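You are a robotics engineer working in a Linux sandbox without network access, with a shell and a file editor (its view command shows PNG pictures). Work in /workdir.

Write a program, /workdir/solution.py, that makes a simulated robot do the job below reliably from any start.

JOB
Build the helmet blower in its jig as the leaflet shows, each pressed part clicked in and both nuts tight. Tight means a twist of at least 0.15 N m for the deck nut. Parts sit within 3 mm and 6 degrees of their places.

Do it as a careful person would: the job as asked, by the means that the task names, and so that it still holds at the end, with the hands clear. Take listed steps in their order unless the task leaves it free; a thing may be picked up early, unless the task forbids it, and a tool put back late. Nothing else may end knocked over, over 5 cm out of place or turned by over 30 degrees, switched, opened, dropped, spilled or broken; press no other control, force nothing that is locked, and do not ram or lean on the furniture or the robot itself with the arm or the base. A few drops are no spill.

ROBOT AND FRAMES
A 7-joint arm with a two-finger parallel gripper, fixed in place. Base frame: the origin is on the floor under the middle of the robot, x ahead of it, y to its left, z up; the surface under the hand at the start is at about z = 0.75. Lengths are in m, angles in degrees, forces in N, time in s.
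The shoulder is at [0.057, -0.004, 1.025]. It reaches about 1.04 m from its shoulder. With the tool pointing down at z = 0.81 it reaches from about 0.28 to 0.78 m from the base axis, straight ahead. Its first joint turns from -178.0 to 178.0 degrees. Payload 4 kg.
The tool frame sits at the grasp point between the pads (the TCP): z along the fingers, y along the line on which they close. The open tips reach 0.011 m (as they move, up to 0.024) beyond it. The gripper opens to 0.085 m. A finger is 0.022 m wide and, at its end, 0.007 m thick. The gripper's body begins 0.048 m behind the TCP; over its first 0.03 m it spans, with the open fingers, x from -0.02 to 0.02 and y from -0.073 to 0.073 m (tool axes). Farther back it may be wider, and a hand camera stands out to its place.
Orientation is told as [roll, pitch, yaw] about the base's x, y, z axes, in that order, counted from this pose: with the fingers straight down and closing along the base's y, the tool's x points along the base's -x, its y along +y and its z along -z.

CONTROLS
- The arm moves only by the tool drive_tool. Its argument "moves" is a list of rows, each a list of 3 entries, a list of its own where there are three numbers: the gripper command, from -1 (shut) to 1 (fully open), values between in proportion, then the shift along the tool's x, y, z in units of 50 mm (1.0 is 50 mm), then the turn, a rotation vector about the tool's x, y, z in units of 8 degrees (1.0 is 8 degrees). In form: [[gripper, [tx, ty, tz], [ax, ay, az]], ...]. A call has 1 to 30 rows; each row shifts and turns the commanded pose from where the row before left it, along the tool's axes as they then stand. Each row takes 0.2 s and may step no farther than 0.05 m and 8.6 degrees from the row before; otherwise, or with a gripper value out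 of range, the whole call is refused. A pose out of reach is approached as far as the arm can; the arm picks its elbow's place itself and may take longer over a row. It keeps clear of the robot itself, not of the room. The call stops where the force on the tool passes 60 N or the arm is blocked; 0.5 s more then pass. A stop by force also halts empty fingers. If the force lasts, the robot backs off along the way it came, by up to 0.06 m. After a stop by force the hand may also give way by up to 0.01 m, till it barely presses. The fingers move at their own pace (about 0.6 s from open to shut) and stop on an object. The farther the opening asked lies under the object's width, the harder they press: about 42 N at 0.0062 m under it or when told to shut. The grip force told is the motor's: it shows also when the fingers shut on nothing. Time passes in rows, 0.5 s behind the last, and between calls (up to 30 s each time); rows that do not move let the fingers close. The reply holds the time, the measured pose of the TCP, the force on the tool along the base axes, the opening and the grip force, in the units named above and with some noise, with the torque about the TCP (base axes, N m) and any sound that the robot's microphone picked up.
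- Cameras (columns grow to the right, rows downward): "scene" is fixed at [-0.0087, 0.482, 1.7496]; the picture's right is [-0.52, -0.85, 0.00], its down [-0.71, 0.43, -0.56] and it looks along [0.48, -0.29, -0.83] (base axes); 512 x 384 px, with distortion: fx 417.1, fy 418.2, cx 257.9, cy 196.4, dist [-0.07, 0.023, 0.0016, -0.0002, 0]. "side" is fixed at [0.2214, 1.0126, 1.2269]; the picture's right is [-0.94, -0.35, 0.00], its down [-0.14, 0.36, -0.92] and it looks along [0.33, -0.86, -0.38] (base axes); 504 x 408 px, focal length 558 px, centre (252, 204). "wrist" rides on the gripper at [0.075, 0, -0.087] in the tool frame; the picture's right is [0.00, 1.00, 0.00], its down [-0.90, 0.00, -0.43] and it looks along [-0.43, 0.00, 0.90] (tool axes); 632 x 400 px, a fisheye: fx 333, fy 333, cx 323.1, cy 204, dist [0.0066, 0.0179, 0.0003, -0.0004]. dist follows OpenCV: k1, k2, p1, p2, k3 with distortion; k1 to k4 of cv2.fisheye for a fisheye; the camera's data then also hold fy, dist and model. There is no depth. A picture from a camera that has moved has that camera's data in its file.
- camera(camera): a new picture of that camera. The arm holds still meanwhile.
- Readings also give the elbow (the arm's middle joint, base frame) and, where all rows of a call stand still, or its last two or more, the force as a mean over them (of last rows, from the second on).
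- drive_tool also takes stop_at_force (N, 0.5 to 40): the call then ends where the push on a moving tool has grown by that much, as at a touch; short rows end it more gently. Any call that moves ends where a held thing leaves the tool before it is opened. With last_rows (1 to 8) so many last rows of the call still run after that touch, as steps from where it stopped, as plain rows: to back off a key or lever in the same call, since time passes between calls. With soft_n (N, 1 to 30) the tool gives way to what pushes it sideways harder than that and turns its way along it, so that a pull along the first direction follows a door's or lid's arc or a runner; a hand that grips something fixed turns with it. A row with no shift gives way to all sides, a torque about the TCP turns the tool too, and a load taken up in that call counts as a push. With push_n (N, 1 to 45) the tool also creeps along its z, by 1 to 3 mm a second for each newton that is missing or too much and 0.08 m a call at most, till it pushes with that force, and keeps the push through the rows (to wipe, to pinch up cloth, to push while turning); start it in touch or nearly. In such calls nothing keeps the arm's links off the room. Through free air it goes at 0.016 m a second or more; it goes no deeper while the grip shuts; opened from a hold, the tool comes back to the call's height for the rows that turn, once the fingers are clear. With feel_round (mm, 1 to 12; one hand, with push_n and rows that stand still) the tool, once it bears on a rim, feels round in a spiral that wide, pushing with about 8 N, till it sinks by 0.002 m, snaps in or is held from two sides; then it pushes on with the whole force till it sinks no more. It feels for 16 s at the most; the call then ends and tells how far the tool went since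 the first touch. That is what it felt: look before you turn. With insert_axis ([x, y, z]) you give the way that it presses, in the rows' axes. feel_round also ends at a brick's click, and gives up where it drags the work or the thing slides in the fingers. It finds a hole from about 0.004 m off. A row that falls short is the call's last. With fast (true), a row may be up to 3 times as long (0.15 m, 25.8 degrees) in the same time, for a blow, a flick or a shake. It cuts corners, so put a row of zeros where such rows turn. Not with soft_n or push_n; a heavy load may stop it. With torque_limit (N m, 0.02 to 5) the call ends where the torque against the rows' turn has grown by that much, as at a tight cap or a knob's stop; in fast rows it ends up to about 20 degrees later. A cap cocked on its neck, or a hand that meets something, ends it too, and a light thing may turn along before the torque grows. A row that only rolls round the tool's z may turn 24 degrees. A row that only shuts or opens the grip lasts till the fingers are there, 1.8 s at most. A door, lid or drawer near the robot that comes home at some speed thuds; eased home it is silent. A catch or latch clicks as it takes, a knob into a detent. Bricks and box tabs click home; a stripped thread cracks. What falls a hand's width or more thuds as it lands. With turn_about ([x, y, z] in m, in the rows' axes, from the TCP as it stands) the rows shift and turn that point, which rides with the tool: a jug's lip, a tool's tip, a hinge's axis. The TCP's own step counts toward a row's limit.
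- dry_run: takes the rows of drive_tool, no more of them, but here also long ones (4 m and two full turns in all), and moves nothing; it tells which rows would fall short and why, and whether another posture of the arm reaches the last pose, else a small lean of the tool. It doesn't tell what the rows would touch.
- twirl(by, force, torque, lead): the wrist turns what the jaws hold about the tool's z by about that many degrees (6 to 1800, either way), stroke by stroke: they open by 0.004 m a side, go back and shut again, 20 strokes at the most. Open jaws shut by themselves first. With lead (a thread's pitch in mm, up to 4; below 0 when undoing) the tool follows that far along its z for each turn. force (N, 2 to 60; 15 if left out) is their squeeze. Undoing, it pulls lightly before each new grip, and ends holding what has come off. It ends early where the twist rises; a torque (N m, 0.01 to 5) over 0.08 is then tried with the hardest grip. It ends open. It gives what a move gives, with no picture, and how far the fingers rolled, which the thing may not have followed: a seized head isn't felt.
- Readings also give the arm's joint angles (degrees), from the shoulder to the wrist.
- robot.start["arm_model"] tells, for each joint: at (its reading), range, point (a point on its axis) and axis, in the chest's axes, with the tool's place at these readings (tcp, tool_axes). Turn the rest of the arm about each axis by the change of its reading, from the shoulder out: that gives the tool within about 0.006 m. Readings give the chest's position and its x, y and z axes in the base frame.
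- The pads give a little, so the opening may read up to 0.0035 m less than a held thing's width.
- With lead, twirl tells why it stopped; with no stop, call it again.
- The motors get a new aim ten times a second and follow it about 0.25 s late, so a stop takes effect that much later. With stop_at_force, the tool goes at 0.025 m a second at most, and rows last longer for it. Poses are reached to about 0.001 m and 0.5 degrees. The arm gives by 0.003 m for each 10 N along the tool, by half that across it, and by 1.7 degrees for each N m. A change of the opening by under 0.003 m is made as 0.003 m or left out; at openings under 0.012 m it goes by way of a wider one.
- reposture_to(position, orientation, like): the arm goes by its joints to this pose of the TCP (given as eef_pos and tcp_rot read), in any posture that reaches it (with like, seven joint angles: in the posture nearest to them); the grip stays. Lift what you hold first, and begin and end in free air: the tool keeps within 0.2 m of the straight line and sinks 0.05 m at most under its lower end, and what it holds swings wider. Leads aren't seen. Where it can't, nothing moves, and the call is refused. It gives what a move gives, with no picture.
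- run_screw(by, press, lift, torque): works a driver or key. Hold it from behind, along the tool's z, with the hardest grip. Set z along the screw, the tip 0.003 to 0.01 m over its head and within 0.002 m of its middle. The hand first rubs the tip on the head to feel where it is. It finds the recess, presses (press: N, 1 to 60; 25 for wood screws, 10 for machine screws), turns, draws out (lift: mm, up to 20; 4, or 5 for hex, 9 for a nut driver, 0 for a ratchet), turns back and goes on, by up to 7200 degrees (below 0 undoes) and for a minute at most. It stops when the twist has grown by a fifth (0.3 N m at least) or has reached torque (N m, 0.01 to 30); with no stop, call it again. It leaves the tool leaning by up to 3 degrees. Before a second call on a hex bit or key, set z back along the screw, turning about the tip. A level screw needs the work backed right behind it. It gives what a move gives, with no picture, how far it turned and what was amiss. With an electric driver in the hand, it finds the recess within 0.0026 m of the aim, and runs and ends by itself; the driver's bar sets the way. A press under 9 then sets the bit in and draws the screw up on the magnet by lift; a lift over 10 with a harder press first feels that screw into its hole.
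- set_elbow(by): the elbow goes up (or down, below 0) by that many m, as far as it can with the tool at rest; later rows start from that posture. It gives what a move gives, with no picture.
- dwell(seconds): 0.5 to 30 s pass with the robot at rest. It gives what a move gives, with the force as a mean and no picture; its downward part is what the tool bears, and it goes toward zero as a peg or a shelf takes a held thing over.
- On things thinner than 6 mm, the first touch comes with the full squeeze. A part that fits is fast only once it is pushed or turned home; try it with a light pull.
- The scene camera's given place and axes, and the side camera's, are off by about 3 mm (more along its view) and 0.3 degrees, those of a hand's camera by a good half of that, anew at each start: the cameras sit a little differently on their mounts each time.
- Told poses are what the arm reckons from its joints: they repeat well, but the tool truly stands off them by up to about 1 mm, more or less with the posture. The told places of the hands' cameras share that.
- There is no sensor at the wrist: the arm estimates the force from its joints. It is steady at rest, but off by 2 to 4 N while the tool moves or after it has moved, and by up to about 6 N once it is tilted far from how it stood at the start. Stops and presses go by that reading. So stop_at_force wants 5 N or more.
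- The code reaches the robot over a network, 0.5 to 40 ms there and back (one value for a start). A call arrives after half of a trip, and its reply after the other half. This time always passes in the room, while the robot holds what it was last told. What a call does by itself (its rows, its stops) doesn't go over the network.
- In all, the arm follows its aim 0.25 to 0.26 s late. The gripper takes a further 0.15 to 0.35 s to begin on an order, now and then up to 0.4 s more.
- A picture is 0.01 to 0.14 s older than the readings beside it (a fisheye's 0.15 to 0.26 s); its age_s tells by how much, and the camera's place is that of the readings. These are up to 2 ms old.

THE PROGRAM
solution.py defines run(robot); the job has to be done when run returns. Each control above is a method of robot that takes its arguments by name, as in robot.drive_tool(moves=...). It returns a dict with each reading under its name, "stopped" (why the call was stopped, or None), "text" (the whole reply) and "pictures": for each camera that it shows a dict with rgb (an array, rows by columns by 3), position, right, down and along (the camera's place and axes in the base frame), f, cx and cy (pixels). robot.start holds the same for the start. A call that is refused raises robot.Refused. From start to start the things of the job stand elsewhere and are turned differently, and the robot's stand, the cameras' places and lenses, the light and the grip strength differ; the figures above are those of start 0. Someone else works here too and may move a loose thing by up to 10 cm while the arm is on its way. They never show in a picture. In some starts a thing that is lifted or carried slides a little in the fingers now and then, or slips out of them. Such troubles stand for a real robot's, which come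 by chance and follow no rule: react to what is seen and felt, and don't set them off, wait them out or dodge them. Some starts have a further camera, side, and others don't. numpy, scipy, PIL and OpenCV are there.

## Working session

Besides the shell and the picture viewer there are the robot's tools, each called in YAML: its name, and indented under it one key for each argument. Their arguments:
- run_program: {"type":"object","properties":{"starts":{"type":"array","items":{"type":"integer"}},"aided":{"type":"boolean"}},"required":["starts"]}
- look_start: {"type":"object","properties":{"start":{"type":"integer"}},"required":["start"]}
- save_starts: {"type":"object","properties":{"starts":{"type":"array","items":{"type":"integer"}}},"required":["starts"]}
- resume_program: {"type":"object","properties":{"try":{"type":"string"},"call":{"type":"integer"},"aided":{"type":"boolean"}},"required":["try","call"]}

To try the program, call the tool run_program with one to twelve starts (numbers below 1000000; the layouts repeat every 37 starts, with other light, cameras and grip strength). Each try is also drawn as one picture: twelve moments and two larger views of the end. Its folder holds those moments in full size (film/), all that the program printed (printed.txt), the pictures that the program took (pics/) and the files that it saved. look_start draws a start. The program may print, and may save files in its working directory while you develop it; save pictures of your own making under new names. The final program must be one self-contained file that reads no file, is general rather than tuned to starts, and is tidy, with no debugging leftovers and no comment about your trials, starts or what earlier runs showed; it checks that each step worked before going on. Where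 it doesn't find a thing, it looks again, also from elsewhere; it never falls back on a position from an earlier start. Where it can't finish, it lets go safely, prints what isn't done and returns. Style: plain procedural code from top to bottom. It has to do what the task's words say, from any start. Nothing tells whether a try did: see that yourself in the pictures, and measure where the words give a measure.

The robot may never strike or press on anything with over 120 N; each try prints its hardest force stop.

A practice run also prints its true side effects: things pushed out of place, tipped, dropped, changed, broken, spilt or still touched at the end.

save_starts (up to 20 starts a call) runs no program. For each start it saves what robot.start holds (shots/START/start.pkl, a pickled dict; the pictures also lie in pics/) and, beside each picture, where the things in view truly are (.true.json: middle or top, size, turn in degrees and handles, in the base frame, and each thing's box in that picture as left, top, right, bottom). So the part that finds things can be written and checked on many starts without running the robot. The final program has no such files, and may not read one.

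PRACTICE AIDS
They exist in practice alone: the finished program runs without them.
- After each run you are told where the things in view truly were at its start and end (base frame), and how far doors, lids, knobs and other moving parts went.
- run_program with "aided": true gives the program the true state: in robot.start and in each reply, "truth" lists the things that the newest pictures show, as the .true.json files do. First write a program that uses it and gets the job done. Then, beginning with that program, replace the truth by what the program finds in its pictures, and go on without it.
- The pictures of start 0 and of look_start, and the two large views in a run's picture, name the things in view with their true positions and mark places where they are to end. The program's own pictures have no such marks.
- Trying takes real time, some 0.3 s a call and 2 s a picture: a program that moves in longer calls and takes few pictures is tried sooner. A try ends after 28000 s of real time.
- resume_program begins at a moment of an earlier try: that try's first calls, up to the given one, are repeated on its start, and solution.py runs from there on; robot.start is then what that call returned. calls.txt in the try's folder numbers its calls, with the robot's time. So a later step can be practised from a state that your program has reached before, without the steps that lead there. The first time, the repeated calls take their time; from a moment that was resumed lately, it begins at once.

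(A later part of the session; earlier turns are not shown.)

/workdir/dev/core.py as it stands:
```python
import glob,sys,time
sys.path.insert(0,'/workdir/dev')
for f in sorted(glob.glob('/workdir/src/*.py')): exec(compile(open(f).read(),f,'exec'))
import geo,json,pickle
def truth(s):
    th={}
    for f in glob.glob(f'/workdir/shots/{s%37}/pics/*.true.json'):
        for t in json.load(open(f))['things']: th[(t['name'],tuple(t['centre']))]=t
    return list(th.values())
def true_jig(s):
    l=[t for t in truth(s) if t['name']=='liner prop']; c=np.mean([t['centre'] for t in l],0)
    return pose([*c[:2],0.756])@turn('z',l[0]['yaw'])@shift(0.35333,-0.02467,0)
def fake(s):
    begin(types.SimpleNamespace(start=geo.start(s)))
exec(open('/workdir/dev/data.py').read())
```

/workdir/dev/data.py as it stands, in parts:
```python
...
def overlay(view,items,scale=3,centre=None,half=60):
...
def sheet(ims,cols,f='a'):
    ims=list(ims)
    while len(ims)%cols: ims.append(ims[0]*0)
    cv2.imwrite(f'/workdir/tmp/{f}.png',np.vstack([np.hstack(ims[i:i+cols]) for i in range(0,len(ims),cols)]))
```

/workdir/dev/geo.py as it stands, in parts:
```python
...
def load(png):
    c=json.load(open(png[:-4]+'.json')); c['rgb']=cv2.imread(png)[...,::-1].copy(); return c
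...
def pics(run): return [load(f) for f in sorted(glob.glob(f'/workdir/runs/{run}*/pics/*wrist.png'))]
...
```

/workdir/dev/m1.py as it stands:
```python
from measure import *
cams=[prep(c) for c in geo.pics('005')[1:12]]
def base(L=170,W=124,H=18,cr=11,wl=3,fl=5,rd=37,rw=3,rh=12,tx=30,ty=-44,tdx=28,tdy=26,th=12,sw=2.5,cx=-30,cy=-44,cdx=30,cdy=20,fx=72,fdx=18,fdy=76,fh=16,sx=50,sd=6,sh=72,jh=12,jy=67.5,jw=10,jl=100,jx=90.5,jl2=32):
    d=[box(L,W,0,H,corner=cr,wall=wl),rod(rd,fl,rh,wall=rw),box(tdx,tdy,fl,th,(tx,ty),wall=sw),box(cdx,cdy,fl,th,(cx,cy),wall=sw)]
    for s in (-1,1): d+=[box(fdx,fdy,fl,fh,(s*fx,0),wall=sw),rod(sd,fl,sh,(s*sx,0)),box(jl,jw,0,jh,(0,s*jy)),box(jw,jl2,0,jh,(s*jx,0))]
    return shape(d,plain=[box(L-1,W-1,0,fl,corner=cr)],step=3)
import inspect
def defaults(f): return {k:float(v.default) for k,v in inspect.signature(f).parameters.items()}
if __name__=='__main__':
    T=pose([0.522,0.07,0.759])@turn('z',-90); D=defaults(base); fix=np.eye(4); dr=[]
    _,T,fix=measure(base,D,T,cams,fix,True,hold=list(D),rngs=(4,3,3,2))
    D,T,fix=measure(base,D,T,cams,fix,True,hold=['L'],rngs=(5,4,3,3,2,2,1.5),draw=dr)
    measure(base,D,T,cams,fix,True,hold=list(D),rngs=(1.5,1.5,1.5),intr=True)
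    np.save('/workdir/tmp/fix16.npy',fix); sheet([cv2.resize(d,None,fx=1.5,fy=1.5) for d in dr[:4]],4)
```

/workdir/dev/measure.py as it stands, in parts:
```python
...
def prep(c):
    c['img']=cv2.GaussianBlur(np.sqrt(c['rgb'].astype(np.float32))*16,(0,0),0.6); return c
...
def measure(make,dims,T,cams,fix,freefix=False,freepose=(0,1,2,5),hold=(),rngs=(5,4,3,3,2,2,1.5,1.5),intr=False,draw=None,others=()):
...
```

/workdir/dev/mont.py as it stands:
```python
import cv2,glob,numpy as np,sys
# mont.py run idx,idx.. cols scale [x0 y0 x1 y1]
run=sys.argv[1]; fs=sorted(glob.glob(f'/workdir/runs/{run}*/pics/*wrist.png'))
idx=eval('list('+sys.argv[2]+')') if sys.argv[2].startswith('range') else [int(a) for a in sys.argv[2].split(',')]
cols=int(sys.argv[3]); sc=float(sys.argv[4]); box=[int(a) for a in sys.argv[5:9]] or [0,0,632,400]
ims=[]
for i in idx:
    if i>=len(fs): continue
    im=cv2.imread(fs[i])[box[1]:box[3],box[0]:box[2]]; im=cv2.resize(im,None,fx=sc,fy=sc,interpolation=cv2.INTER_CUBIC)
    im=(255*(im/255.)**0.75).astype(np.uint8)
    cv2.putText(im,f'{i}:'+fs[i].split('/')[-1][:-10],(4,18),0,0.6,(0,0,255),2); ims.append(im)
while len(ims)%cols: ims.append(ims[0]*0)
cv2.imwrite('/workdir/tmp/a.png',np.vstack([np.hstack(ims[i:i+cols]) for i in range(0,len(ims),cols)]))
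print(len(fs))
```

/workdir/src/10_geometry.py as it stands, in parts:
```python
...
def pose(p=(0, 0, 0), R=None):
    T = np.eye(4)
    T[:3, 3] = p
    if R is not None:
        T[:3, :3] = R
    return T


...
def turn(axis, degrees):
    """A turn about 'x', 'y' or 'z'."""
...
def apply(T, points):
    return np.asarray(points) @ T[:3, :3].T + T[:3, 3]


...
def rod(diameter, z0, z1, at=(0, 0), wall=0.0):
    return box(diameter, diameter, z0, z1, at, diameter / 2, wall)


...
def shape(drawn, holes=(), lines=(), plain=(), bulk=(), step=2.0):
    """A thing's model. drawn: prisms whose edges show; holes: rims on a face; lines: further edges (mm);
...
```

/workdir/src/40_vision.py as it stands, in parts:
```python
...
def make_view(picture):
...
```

View /workdir/tmp/a.png

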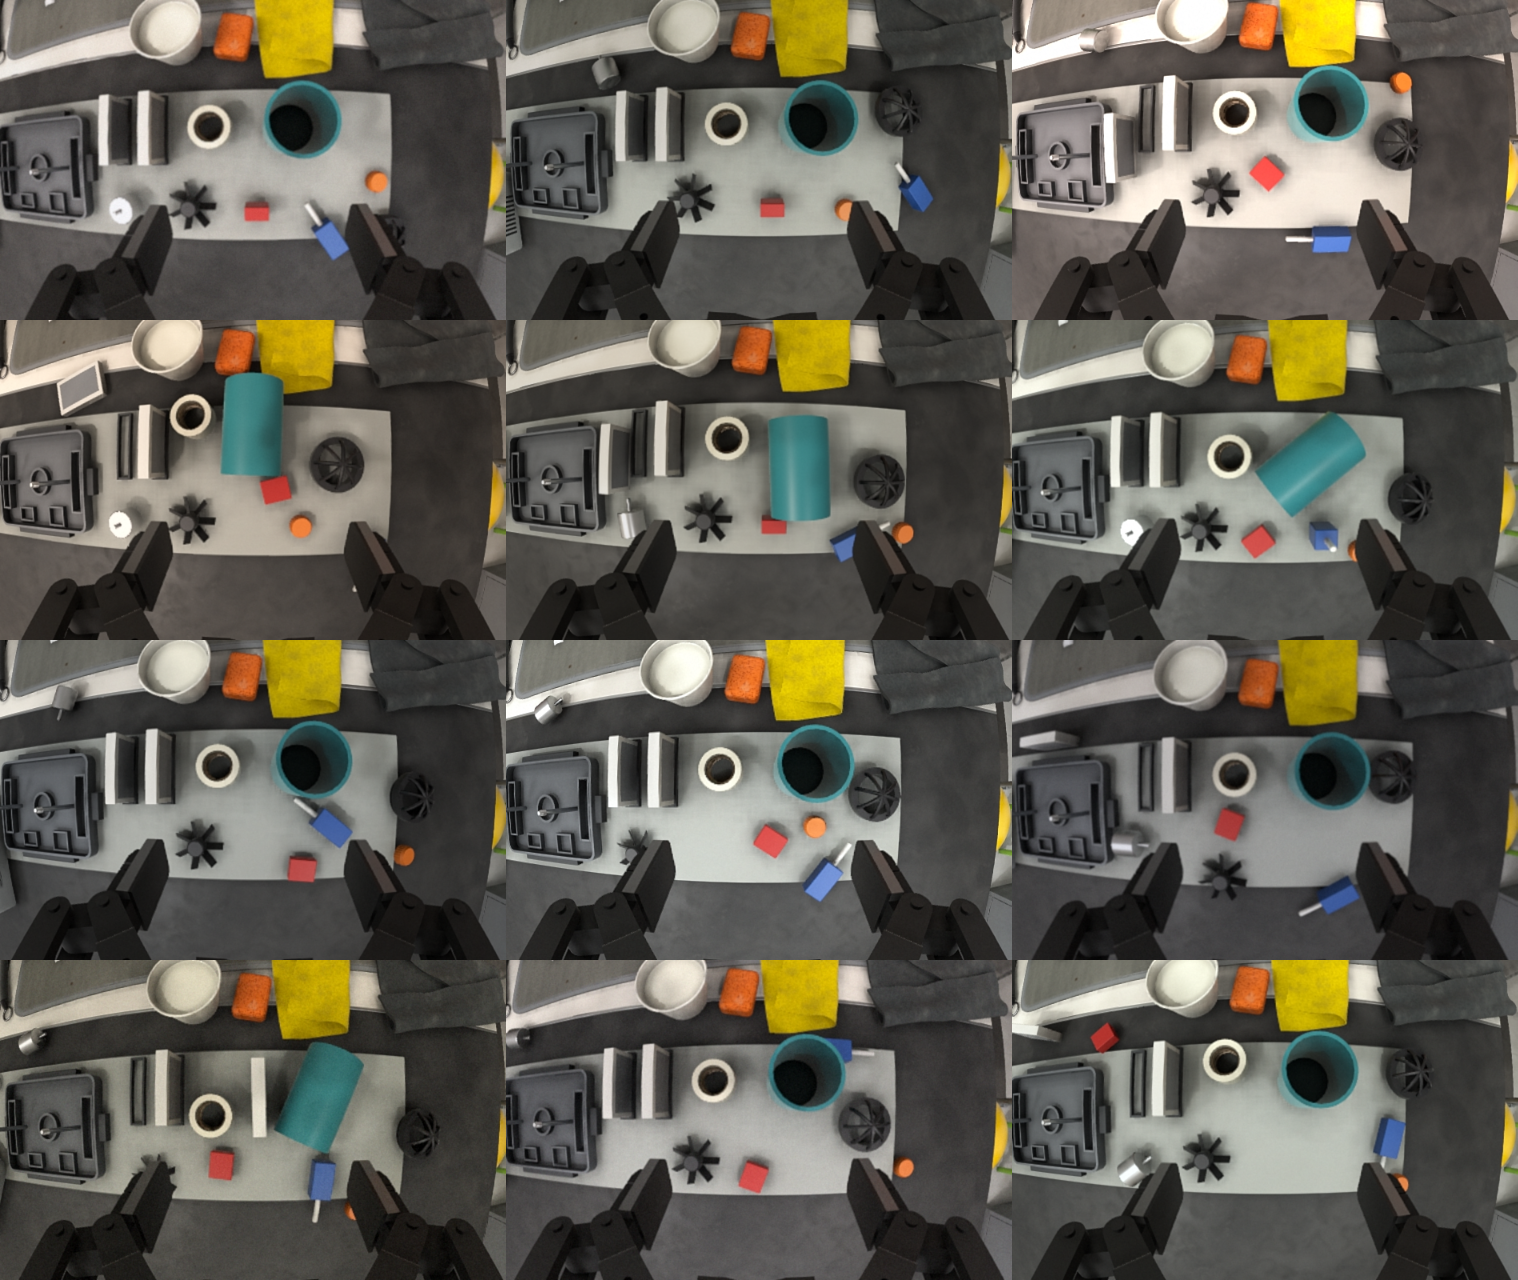

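```bash
cd /workdir && python3 dev/mont.py 004 "range(0,40)" 6 0.4; cp tmp/a.png tmp/b.png; python3 dev/mont.py 005 "range(0,40)" 6 0.4; cat dev/m2.py; sed -n 1,200p dev/measure.py
```

```text
26
17
from measure import *
from m1 import defaults
all_=[prep(c) for c in geo.pics('004')]; fix=np.load('../tmp/fix16.npy'); dr=[]
def motor(d=30,h=30,sd=4,sh=42): return shape([rod(d,0,h),rod(sd,h,sh)],step=1.5)
def timer(a=22,b=20,h=44,sd=6,sh=69,x=0,y=0): return shape([box(a,b,0,h),rod(sd,h,sh,(x,y))],step=1.5)
def cutout(a=24,b=14,h=28): return shape([box(a,b,0,h)],step=1.5)
def wheel(d=23,h=14): return shape([rod(d,0,h)],step=1.5)
def heater(d=41,h=30,w=6): return shape([rod(d,0,h,wall=w)],step=1.5)
def duct(d=57,h=90,w=3): return shape([rod(d,0,h,wall=w)])
def guard(d=57,h=14,w=8): return shape([rod(d,0,h,wall=w)])
def fan(d=17,h=22): return shape([rod(d,14,h)],step=1.5)
def filt(a=12,b=70,h=48,sa=18,sb=76,sh=6): return shape([box(a,b,0,h),box(sa,sb,0,sh)])
def prop(d=12,h=72,hd=18,h2=80): return shape([rod(d,0,h),rod(hd,h,h2)],step=1.5)
def nut(d=22,h=12,hd=6): return shape([rod(d,0,h)],holes=[rod(hd,0,h)],step=1.5)
def deck(L=170,W=124,H=45,cr=12,cd=50,cw=4,ch=59,px=70,py=47,pd=7,ph=55,hd=7,sx=52,tx=30,ty=-44,td=7,od=34):
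    return shape([box(L,W,0,H,corner=cr),rod(cd,H,ch,wall=cw)]+[rod(pd,H,ph,(a*px,b*py)) for a in(-1,1) for b in(-1,1)],holes=[rod(hd,0,H,(sx,0)),rod(hd,0,H,(-sx,0)),rod(td,0,H,(tx,ty)),rod(od,0,H)])
z=0.7567
for f,p,yaw,idx in ((motor,(.476,-.07),-90,[1,4,8,9,14,15,16,17,7]),(timer,(.476,-.27),-90,[9,10,11,12,13,14,17,18,19]),(cutout,(.476,-.215),-90,[8,9,10,11,12,13,14,16,17,18]),
   (wheel,(.462,-.347),-90,[10,11,12,13,18,19]),(heater,(.590,-.174),-90,[8,9,10]),(duct,(.561,-.25),-90,[8,9,10,11,12]),(guard,(.561,-.335),-90,[9,10,11,12,13,19,18]),(fan,(.479,-.146),-90,[8,9,10,11]),
   (filt,(.561,-.065),-90,[1,4,8,9,15,16,7]),(prop,(.529,.405),-90,[20,21,23,24,25]),(nut,(.468,.521),-90,[20,21,23,24,25]),(deck,(.502,.286),-26,[20,21,23,24,25])):
    print(f.__name__); T=pose([*p,z-(0.006 if f is nut else 0)])@turn('z',yaw); d=[]
    measure(f,defaults(f),T,[all_[i] for i in idx],fix,freepose=(0,1,5),rngs=(8,6,5,4,3,3,2,2),draw=d); dr+=[d[1],d[-1]]
sheet(dr)
# dev tool: joint fit of model dimensions, poses and the hand camera's mount
import sys; sys.path.insert(0,'/workdir/dev')
exec(open('/workdir/src/10_geometry.py').read())
import geo
def camT(c): return pose(c['position'],geo.axes(c).T)
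def proj(c,q,k=(0,0,0)):
    r=np.hypot(q[...,0],q[...,1])+1e-12; t=np.arctan2(r,q[...,2]); d=c['dist']; t2=t*t
    s=(c['f']+k[0])*t*(1+t2*(d[0]+t2*(d[1]+t2*(d[2]+t2*d[3]))))/r
    return np.stack([q[...,0]*s+c['cx']+k[1],q[...,1]*s+c['cy']+k[2]],-1)
def prep(c):
    c['img']=cv2.GaussianBlur(np.sqrt(c['rgb'].astype(np.float32))*16,(0,0),0.6); return c
def free(uv):
    u,v=uv[:,0],uv[:,1]; a=np.abs(u-323)
    return (u>8)&(u<624)&(v>8)&(v<392)&~((v>250)&(a>100)&(a<175+(v-250)*1.1))&~((v>350)&(a>85))
def search(c,uv,n,rng):
    s=np.arange(-rng-1,rng+1.01,0.5); t=np.c_[-n[:,1],n[:,0]]
    prof=0
    for o in (-1,0,1):
        m=(uv[:,None]+s[None,:,None]*n[:,None]+o*t[:,None]).astype(np.float32)
        prof=prof+cv2.remap(c['img'],m[...,0],m[...,1],cv2.INTER_CUBIC)/3
    g=norm(prof[:,2:]-prof[:,:-2]); s=s[1:-1]
    pk=(g[:,1:-1]>=g[:,:-2])&(g[:,1:-1]>g[:,2:]); gg=g[:,1:-1]
    sc=pk*gg/(gg+6)*np.exp(-0.5*(s[1:-1]/(rng*0.7))**2); k=sc.argmax(1); i=np.arange(len(k))
    a,b,d=g[i,k],g[i,k+1],g[i,k+2]
    off=s[k+1]+0.25*(a-d)/np.minimum(a-2*b+d,-1e-6)
    return off,(sc[i,k]>0)*b**2/(b**2+36)
def measure(make,dims,T,cams,fix,freefix=False,freepose=(0,1,2,5),hold=(),rngs=(5,4,3,3,2,2,1.5,1.5),intr=False,draw=None,others=()):
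    dims=dict(dims); names=[n for n in dims if n not in hold]; fix=fix.copy(); K=np.zeros(3)
    for rng in rngs:
        M=make(**dims); Ms=[make(**{**dims,n:dims[n]+0.02}) for n in names]; A=[];B=[];W=[];shown=[]
        for c in cams:
            C=camT(c)@fix; rel=inv(C)@T; eye=inv(rel)[:3,3]
            P,Tn=visible_edges(M,eye); uv=proj(c,apply(rel,P),K); ok=free(uv)
            for To,Mo in others: ok&=~hidden(Mo['solids'],apply(inv(To)@T,P),apply(inv(To),C[:3,3]),0.0005)
            P,Tn,uv=P[ok],Tn[ok],uv[ok]
            if len(P)<5: shown.append(uv); continue
            t=unit(proj(c,apply(rel,P+Tn*1e-4),K)-uv); n=np.c_[-t[:,1],t[:,0]]
            off,w=search(c,uv,n,rng); J=[]
            d=lambda q,k=K:((proj(c,q,k)-uv)*n).sum(1)
            for Mi in Ms:
                from scipy.spatial import cKDTree
                Pi,Ti=visible_edges(Mi,eye); dist,j=cKDTree(np.c_[Pi,Ti*1e-3]).query(np.c_[P,Tn*1e-3])
                J.append(np.where(dist<6e-5,d(apply(rel,Pi[j])),0)/0.02)
            for k in freepose: J.append(d(apply(rel@twist(np.eye(6)[k]*(1e-5 if k<3 else 1e-4)),P))/0.01)
            if freefix:
                for k in range(6): J.append(d(apply(inv(twist(np.eye(6)[k]*(1e-5 if k<3 else 1e-4)))@rel,P))/0.01)
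            if intr:
                for k in range(3): J.append(d(apply(rel,P),K+np.eye(3)[k]*0.01)/0.01)
            A.append(np.array(J).T); B.append(off); W.append(w); shown.append(uv)
        A=np.vstack(A);B=np.concatenate(B);W=np.concatenate(W); x=np.zeros(A.shape[1])
        for it in range(4):
            w=W/(1+((B-A@x)/(rng*0.3))**2); H=(A.T*w)@A+np.eye(len(x))*0.5; x=np.linalg.solve(H,(A.T*w)@B)
        for i,nm in enumerate(names): dims[nm]+=x[i]
        i=len(names); v=np.zeros(6); v[list(freepose)]=x[i:i+len(freepose)]; sc=np.r_[[1e-3]*3,[1e-2]*3]; T=T@twist(v*sc); i+=len(freepose)
        if freefix: fix=fix@twist(x[i:i+6]*sc); i+=6
        if intr: K+=x[i:i+3]
    sd=np.sqrt(np.diag(np.linalg.inv(H)))*0.5
    print('  '+' '.join(f'{n}={dims[n]:.2f}({sd[i]:.2f})' for i,n in enumerate(names)))
    print('  pose',np.round(T[:3,3]*1e3,2),np.round(Rotation.from_matrix(T[:3,:3]).as_euler('xyz',degrees=True),2),'rms %.2f'%np.sqrt((w*(B-A@x)**2).sum()/w.sum()),'n',len(B),'support %.2f'%(w.mean()))
    if freefix: print('  fix',np.round(untwist(fix)*np.r_[[1e3]*3,[57.3]*3],2),K)
    if draw is not None:
        for c,uv in zip(cams,shown):
            if len(uv)<5: continue
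            m=(uv.min(0)+uv.max(0))/2; h=max(np.ptp(uv,axis=0))/2+8; z=160/h
            im=cv2.warpAffine(c['rgb'][...,::-1],np.array([[z,0,160-z*m[0]],[0,z,160-z*m[1]]]),(320,320),flags=cv2.INTER_CUBIC)
            im=(255*(im/255.)**0.7).astype(np.uint8)
            for p in (uv-m)*z+160: cv2.circle(im,(int(p[0]*16),int(p[1]*16)),14,(0,255,0),-1,cv2.LINE_AA,4)
            draw.append(im)
    return dims,T,fix
def sheet(ims,cols=6,name='a'):
    ims=list(ims)
    while len(ims)%cols: ims.append(ims[0]*0)
    cv2.imwrite(f'/workdir/tmp/{name}.png',np.vstack([np.hstack(ims[i:i+cols]) for i in range(0,len(ims),cols)]))
```

View /workdir/tmp/a.png

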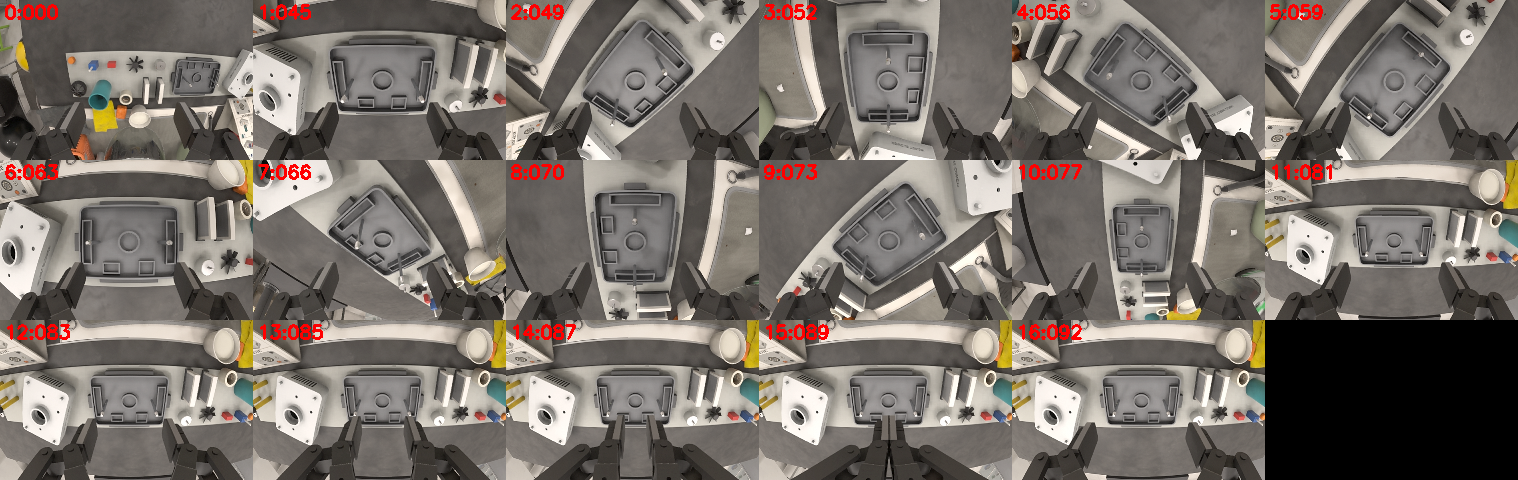

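View /workdir/tmp/b.png

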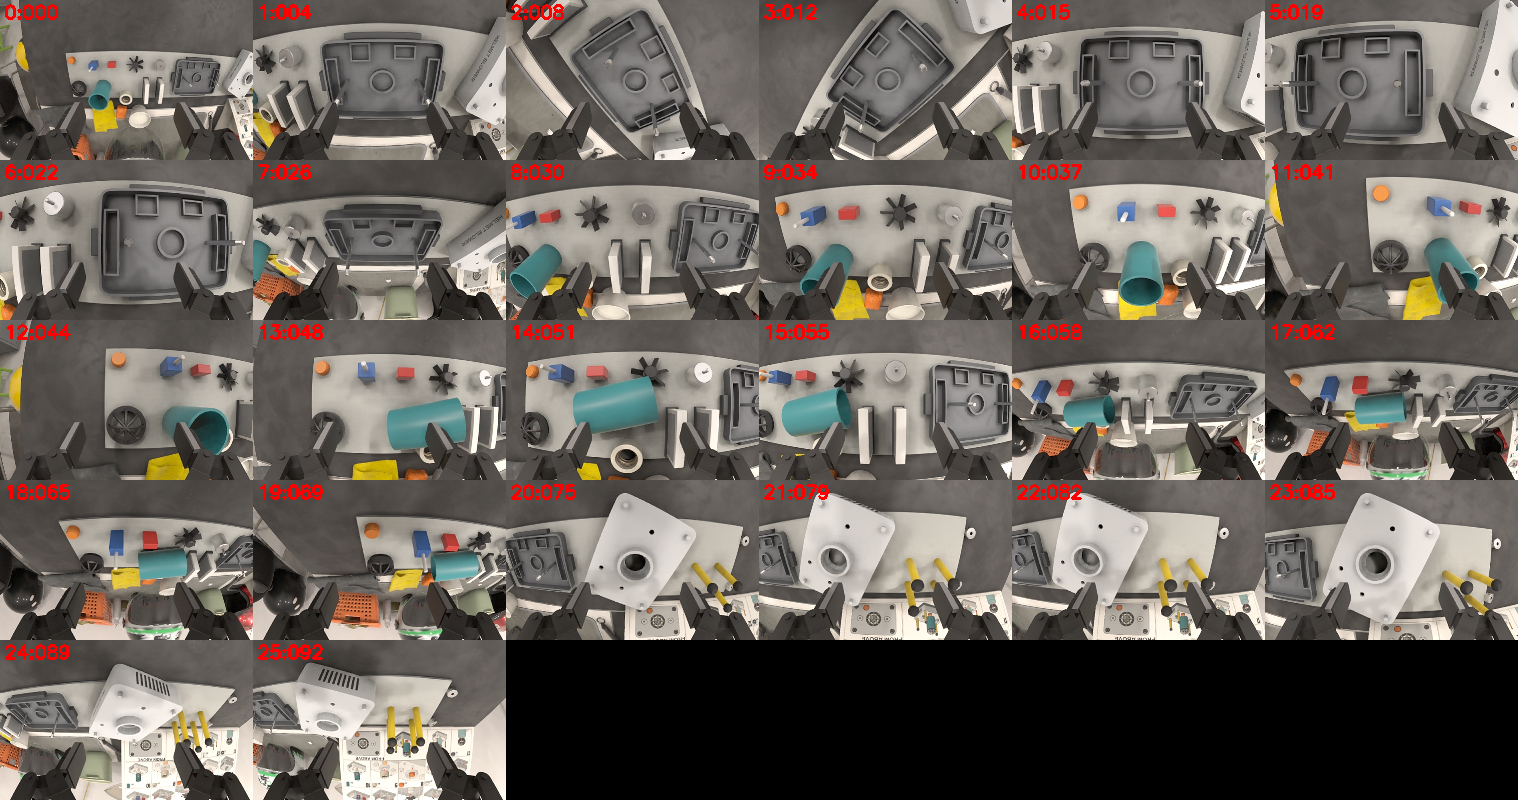

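```bash
cd /workdir && cat > dev/t3.py <<'E'
exec(open('/workdir/dev/core.py').read())
fake(16); fix=np.load('/workdir/tmp/fix16.npy'); V=[]
for c in geo.pics('004'):
    v=make_view(c); v['T']=v['told']@fix; V.append(v)
z=0.7567; ims=[]
def crop(v,c,half):
    im=overlay(v,[],1,np.array(c),half); im=cv2.resize(im,(250,250),interpolation=cv2.INTER_CUBIC)
    return im
def boost(im): 
    lo,hi=np.percentile(im,[1,75]); return np.clip((im-lo)/(hi-lo)*230,0,255).astype(np.uint8)
if __name__=='__main__':
    ims+=[boost(crop(V[i],(.479,-.146,z+.01),55)) for i in (8,9,10,11,16,17)]
    ims+=[boost(crop(V[i],(.561,-.335,z+.018),60)) for i in (8,9,11,12,18,19)]
    ims+=[crop(V[i],(.462,-.347,z+.007),30) for i in (10,11,12,13,18,19)]
    ims+=[crop(V[i],(.529,.405,z+.06),55) for i in (20,21,24)]+[crop(V[i],(.468,.521,z),22) for i in (20,21,25)]
    sheet(ims,6)
E
python3 dev/t3.py
```

```text
(no output)
```

View /workdir/tmp/a.png

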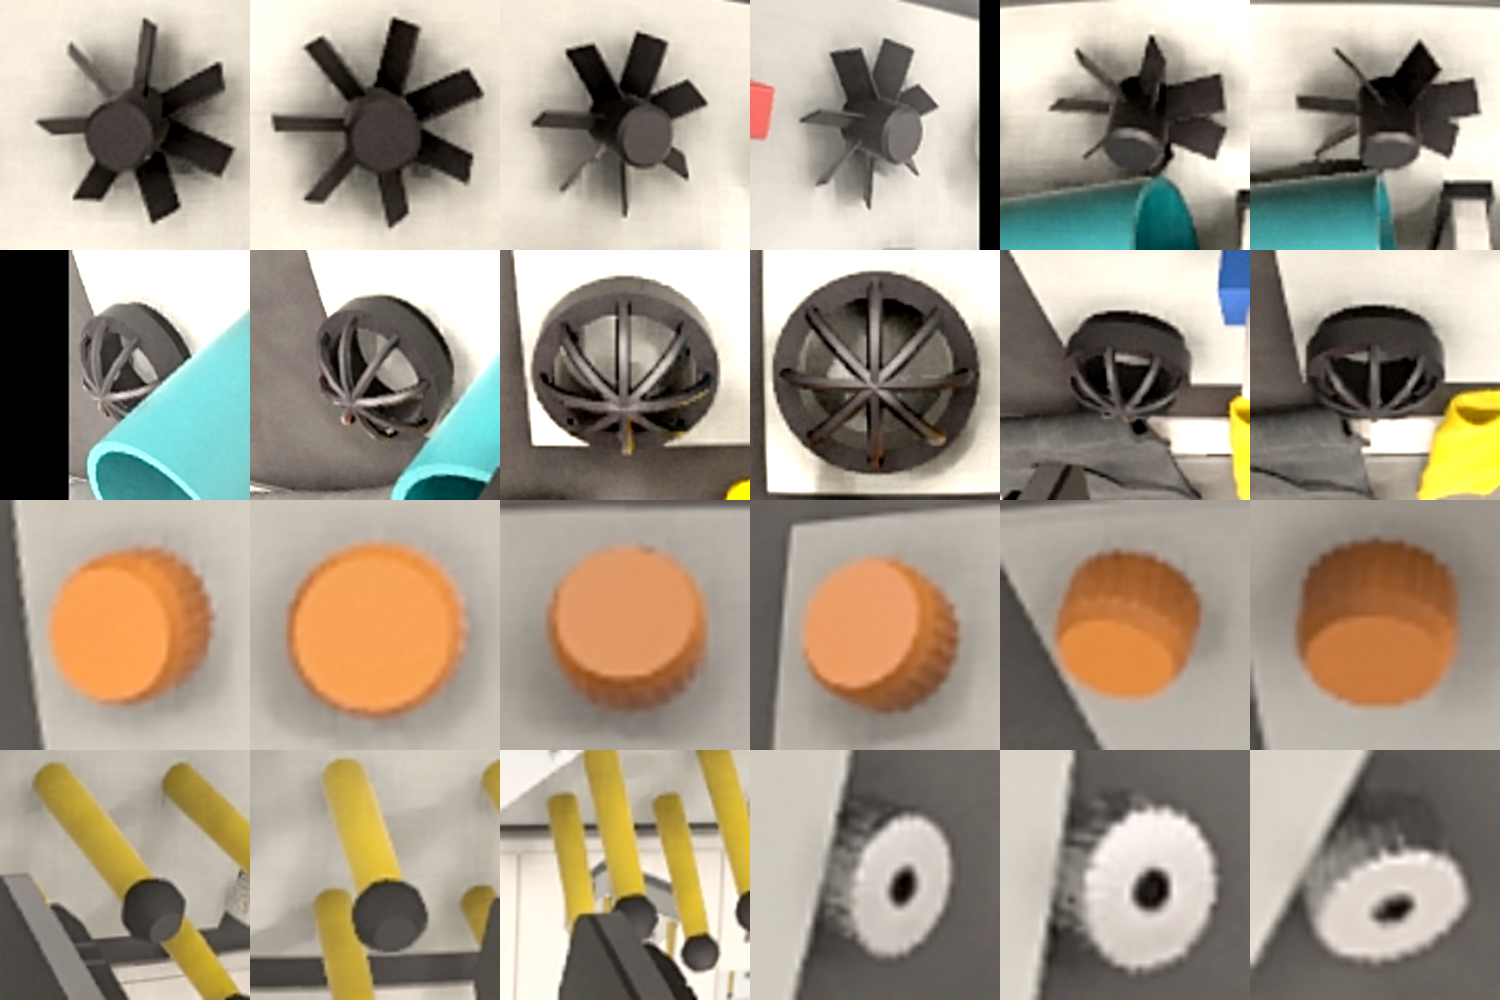

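```bash
cd /workdir/dev && cat > m3.py <<'E'
from measure import *
from m1 import defaults
all_=[prep(c) for c in geo.pics('004')]; fix=np.load('../tmp/fix16.npy'); dr=[]
def mkfan(sg):
  def fan(d=18,h=21.5,r=27,y=3,z0=1,z1=12,dt=16.5):
    lines=[]
    for k in range(7):
        T=turn('z',360/7*k); c=[apply(T,p) for p in ((9,-sg*y,z0),(r,-sg*y,z0),(r,sg*y,z1),(9,sg*y,z1))]
        lines+=[(c[0],c[1]),(c[1],c[2]),(c[2],c[3])]
    return shape([rod(d,13,h-1)],lines=lines,plain=[rod(d-.5,0,13)],step=1.5)
  return fan
def guard(d=56.6,z0=5,z1=18.5,w=7.1,r=25,top=34,t=1.5):
    lines=[]
    for k in range(8):
        T=turn('z',45*k)
        for s in (-1,1):
            c=[apply(T,(r*np.cos(a),s*t,z1+(top-z1)*np.sin(a))) for a in np.radians([10,30,45,60,75])]; lines+=list(zip(c,c[1:]))
    return shape([rod(d,z0,z1,wall=w)],lines=lines,step=1.5)
def wheel(d=22.8,h=11.5,dt=20,ht=14): return shape([rod(d,0,h)],holes=[rod(dt,0,ht)],plain=[rod(19.5,11,13.8)],step=1.2)
def prop(d=13,h=72,hd=17.6,h1=76,h2=80.5,dt=10,ht=85): return shape([rod(d,0,h),rod(hd,h1,h2)],holes=[rod(dt,0,ht)],plain=[rod(9.5,72,84)],step=1.5)
z=0.7567
for f,p,yaw,idx in [(mkfan(sg),(.479,-.146),y,[8,9,10,11,16,17]) for sg in (1,-1) for y in (-90,-90+25)]+[(guard,(.561,-.335),-90,[9,11,12,13,19,18]),(wheel,(.462,-.347),-90,[10,11,12,13,18,19]),(prop,(.529,.405),-90,[20,21,23,24,25])]:
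    print(f.__name__); T=pose([*p,z])@turn('z',yaw); d=[]
    measure(f,defaults(f),T,[all_[i] for i in idx],fix,freepose=(0,1,5),rngs=(6,5,4,3,3,2,2,1.5),draw=d,hold=('dt',) if 'fan' in f.__name__ else ()); dr+=[d[1],d[-1]]
sheet(dr,5)
E
python3 m3.py
```

```text
fan
  d=17.96(0.06) h=21.67(0.07) r=26.62(0.06) y=1.73(0.03) z0=0.54(0.09) z1=9.27(0.10)
  pose [ 478.78 -145.    756.7 ] [  0.     0.   -89.46] rms 0.50 n 1545 support 0.23
fan
  d=18.00(0.06) h=21.35(0.07) r=25.30(0.06) y=3.94(0.03) z0=0.81(0.08) z1=10.02(0.08)
  pose [ 478.99 -144.71  756.7 ] [  0.     0.   -67.42] rms 0.52 n 1564 support 0.22
fan
  d=18.11(0.06) h=21.26(0.07) r=27.08(0.03) y=3.11(0.02) z0=1.39(0.06) z1=9.85(0.06)
  pose [ 479.24 -144.87  756.7 ] [  0.     0.   -89.96] rms 0.39 n 1619 support 0.43
fan
  d=18.05(0.06) h=21.44(0.07) r=23.88(0.06) y=3.16(0.03) z0=1.66(0.10) z1=11.93(0.09)
  pose [ 479.02 -144.81  756.7 ] [  0.     0.   -60.56] rms 0.50 n 1481 support 0.21
guard
  d=56.58(0.04) z0=3.34(0.07) z1=18.83(0.04) w=7.01(0.03) r=25.55(0.06) top=35.05(0.05) t=1.70(0.02)
  pose [ 561.06 -334.95  756.7 ] [  0.     0.   -89.93] rms 0.42 n 3056 support 0.41
wheel
  d=22.95(0.04) h=10.09(0.07) dt=19.88(0.04) ht=13.59(0.05)
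  pose [ 462.26 -347.1   756.7 ] [  0.   0. -90.] rms 0.32 n 987 support 0.59
prop
  d=13.15(0.05) h=70.90(0.10) hd=17.59(0.08) h1=75.52(0.14) h2=80.39(0.10) dt=9.92(0.13) ht=85.24(0.10)
  pose [528.83 404.92 756.7 ] [  0.   0. -90.] rms 0.37 n 814 support 0.52
```

View /workdir/tmp/a.png

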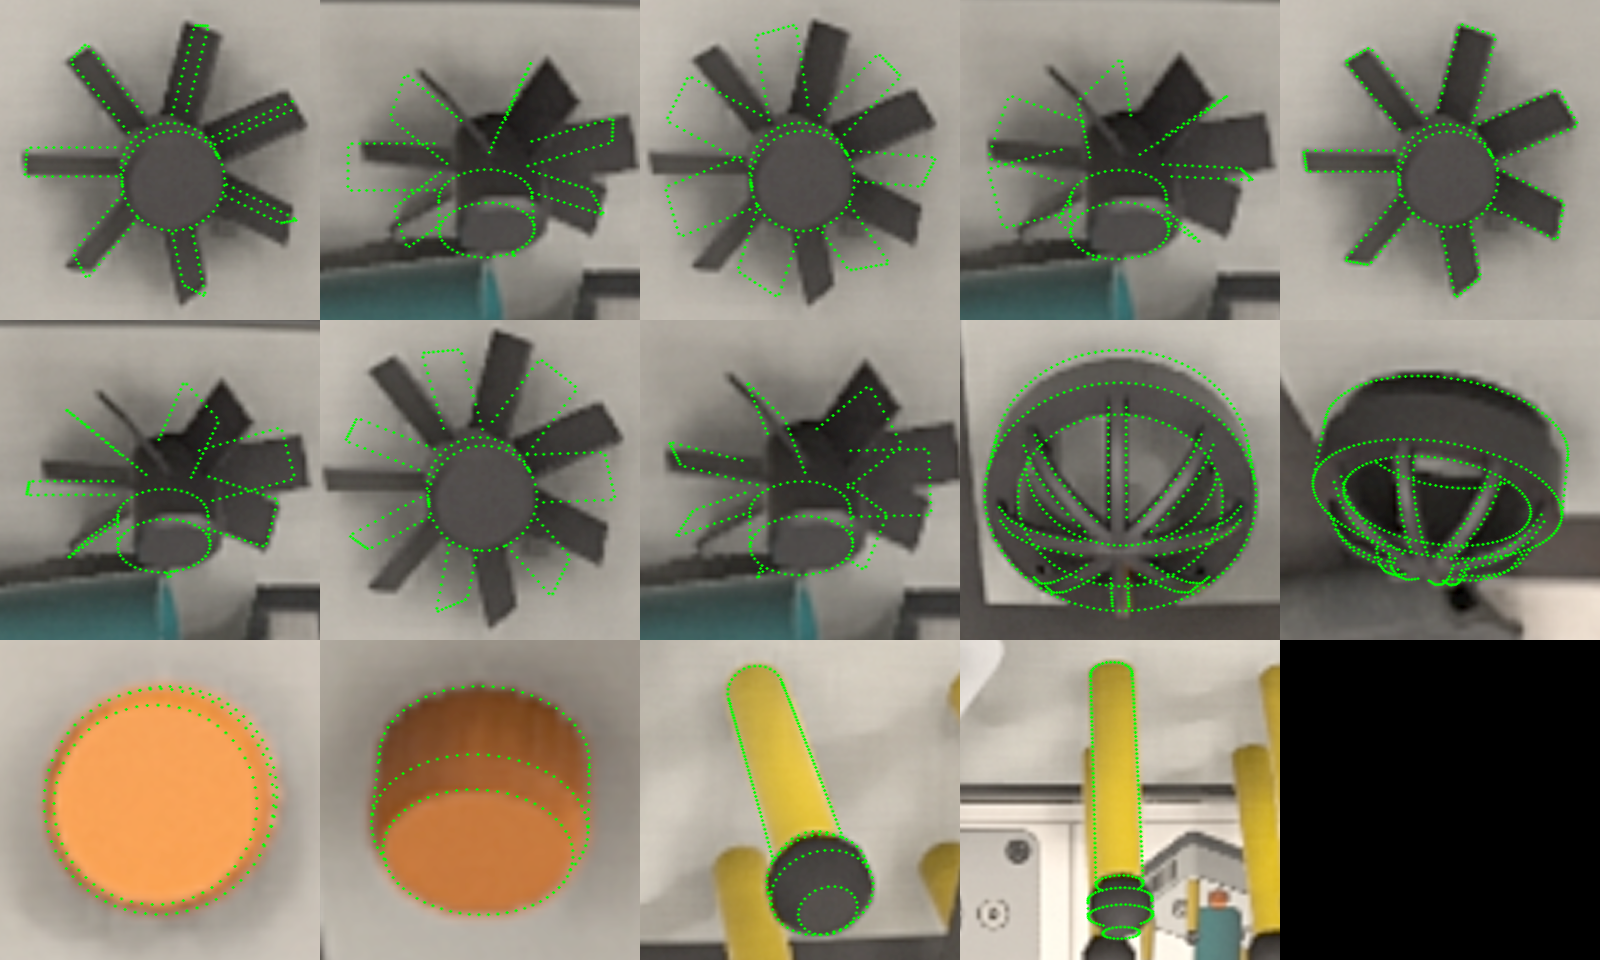

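```bash
cd /workdir/dev && python3 - <<'E'
import re
s=open('m3.py').read()
s=s.replace("def guard(d=56.6,z0=5,","def guard(ds=50,d=56.6,z0=7.5,").replace("shape([rod(d,z0,z1,wall=w)],lines=lines","shape([rod(d,z0,z1,wall=w),rod(ds,0,z0,wall=(ds-d)/2+w)],lines=lines")
s=s.replace("[(mkfan(sg),(.479,-.146),y,[8,9,10,11,16,17]) for sg in (1,-1) for y in (-90,-90+25)]+","")
s=s.replace(",(wheel,(.462,-.347),-90,[10,11,12,13,18,19]),(prop,(.529,.405),-90,[20,21,23,24,25])","").replace("dr+=[d[1],d[-1]]","dr+=d").replace("rngs=(6,5,4,3,3,2,2,1.5)","rngs=(3,3,2,2,1.5,1.5)")
exec(s.replace("sheet(dr,5)","sheet(dr,6)"))
E
```

```text
guard
  ds=48.96(0.11) d=56.59(0.04) z0=7.62(0.05) z1=18.83(0.04) w=6.96(0.03) r=25.57(0.06) top=35.03(0.05) t=1.70(0.02)
  pose [ 561.07 -334.96  756.7 ] [  0.     0.   -89.96] rms 0.38 n 3630 support 0.44
```

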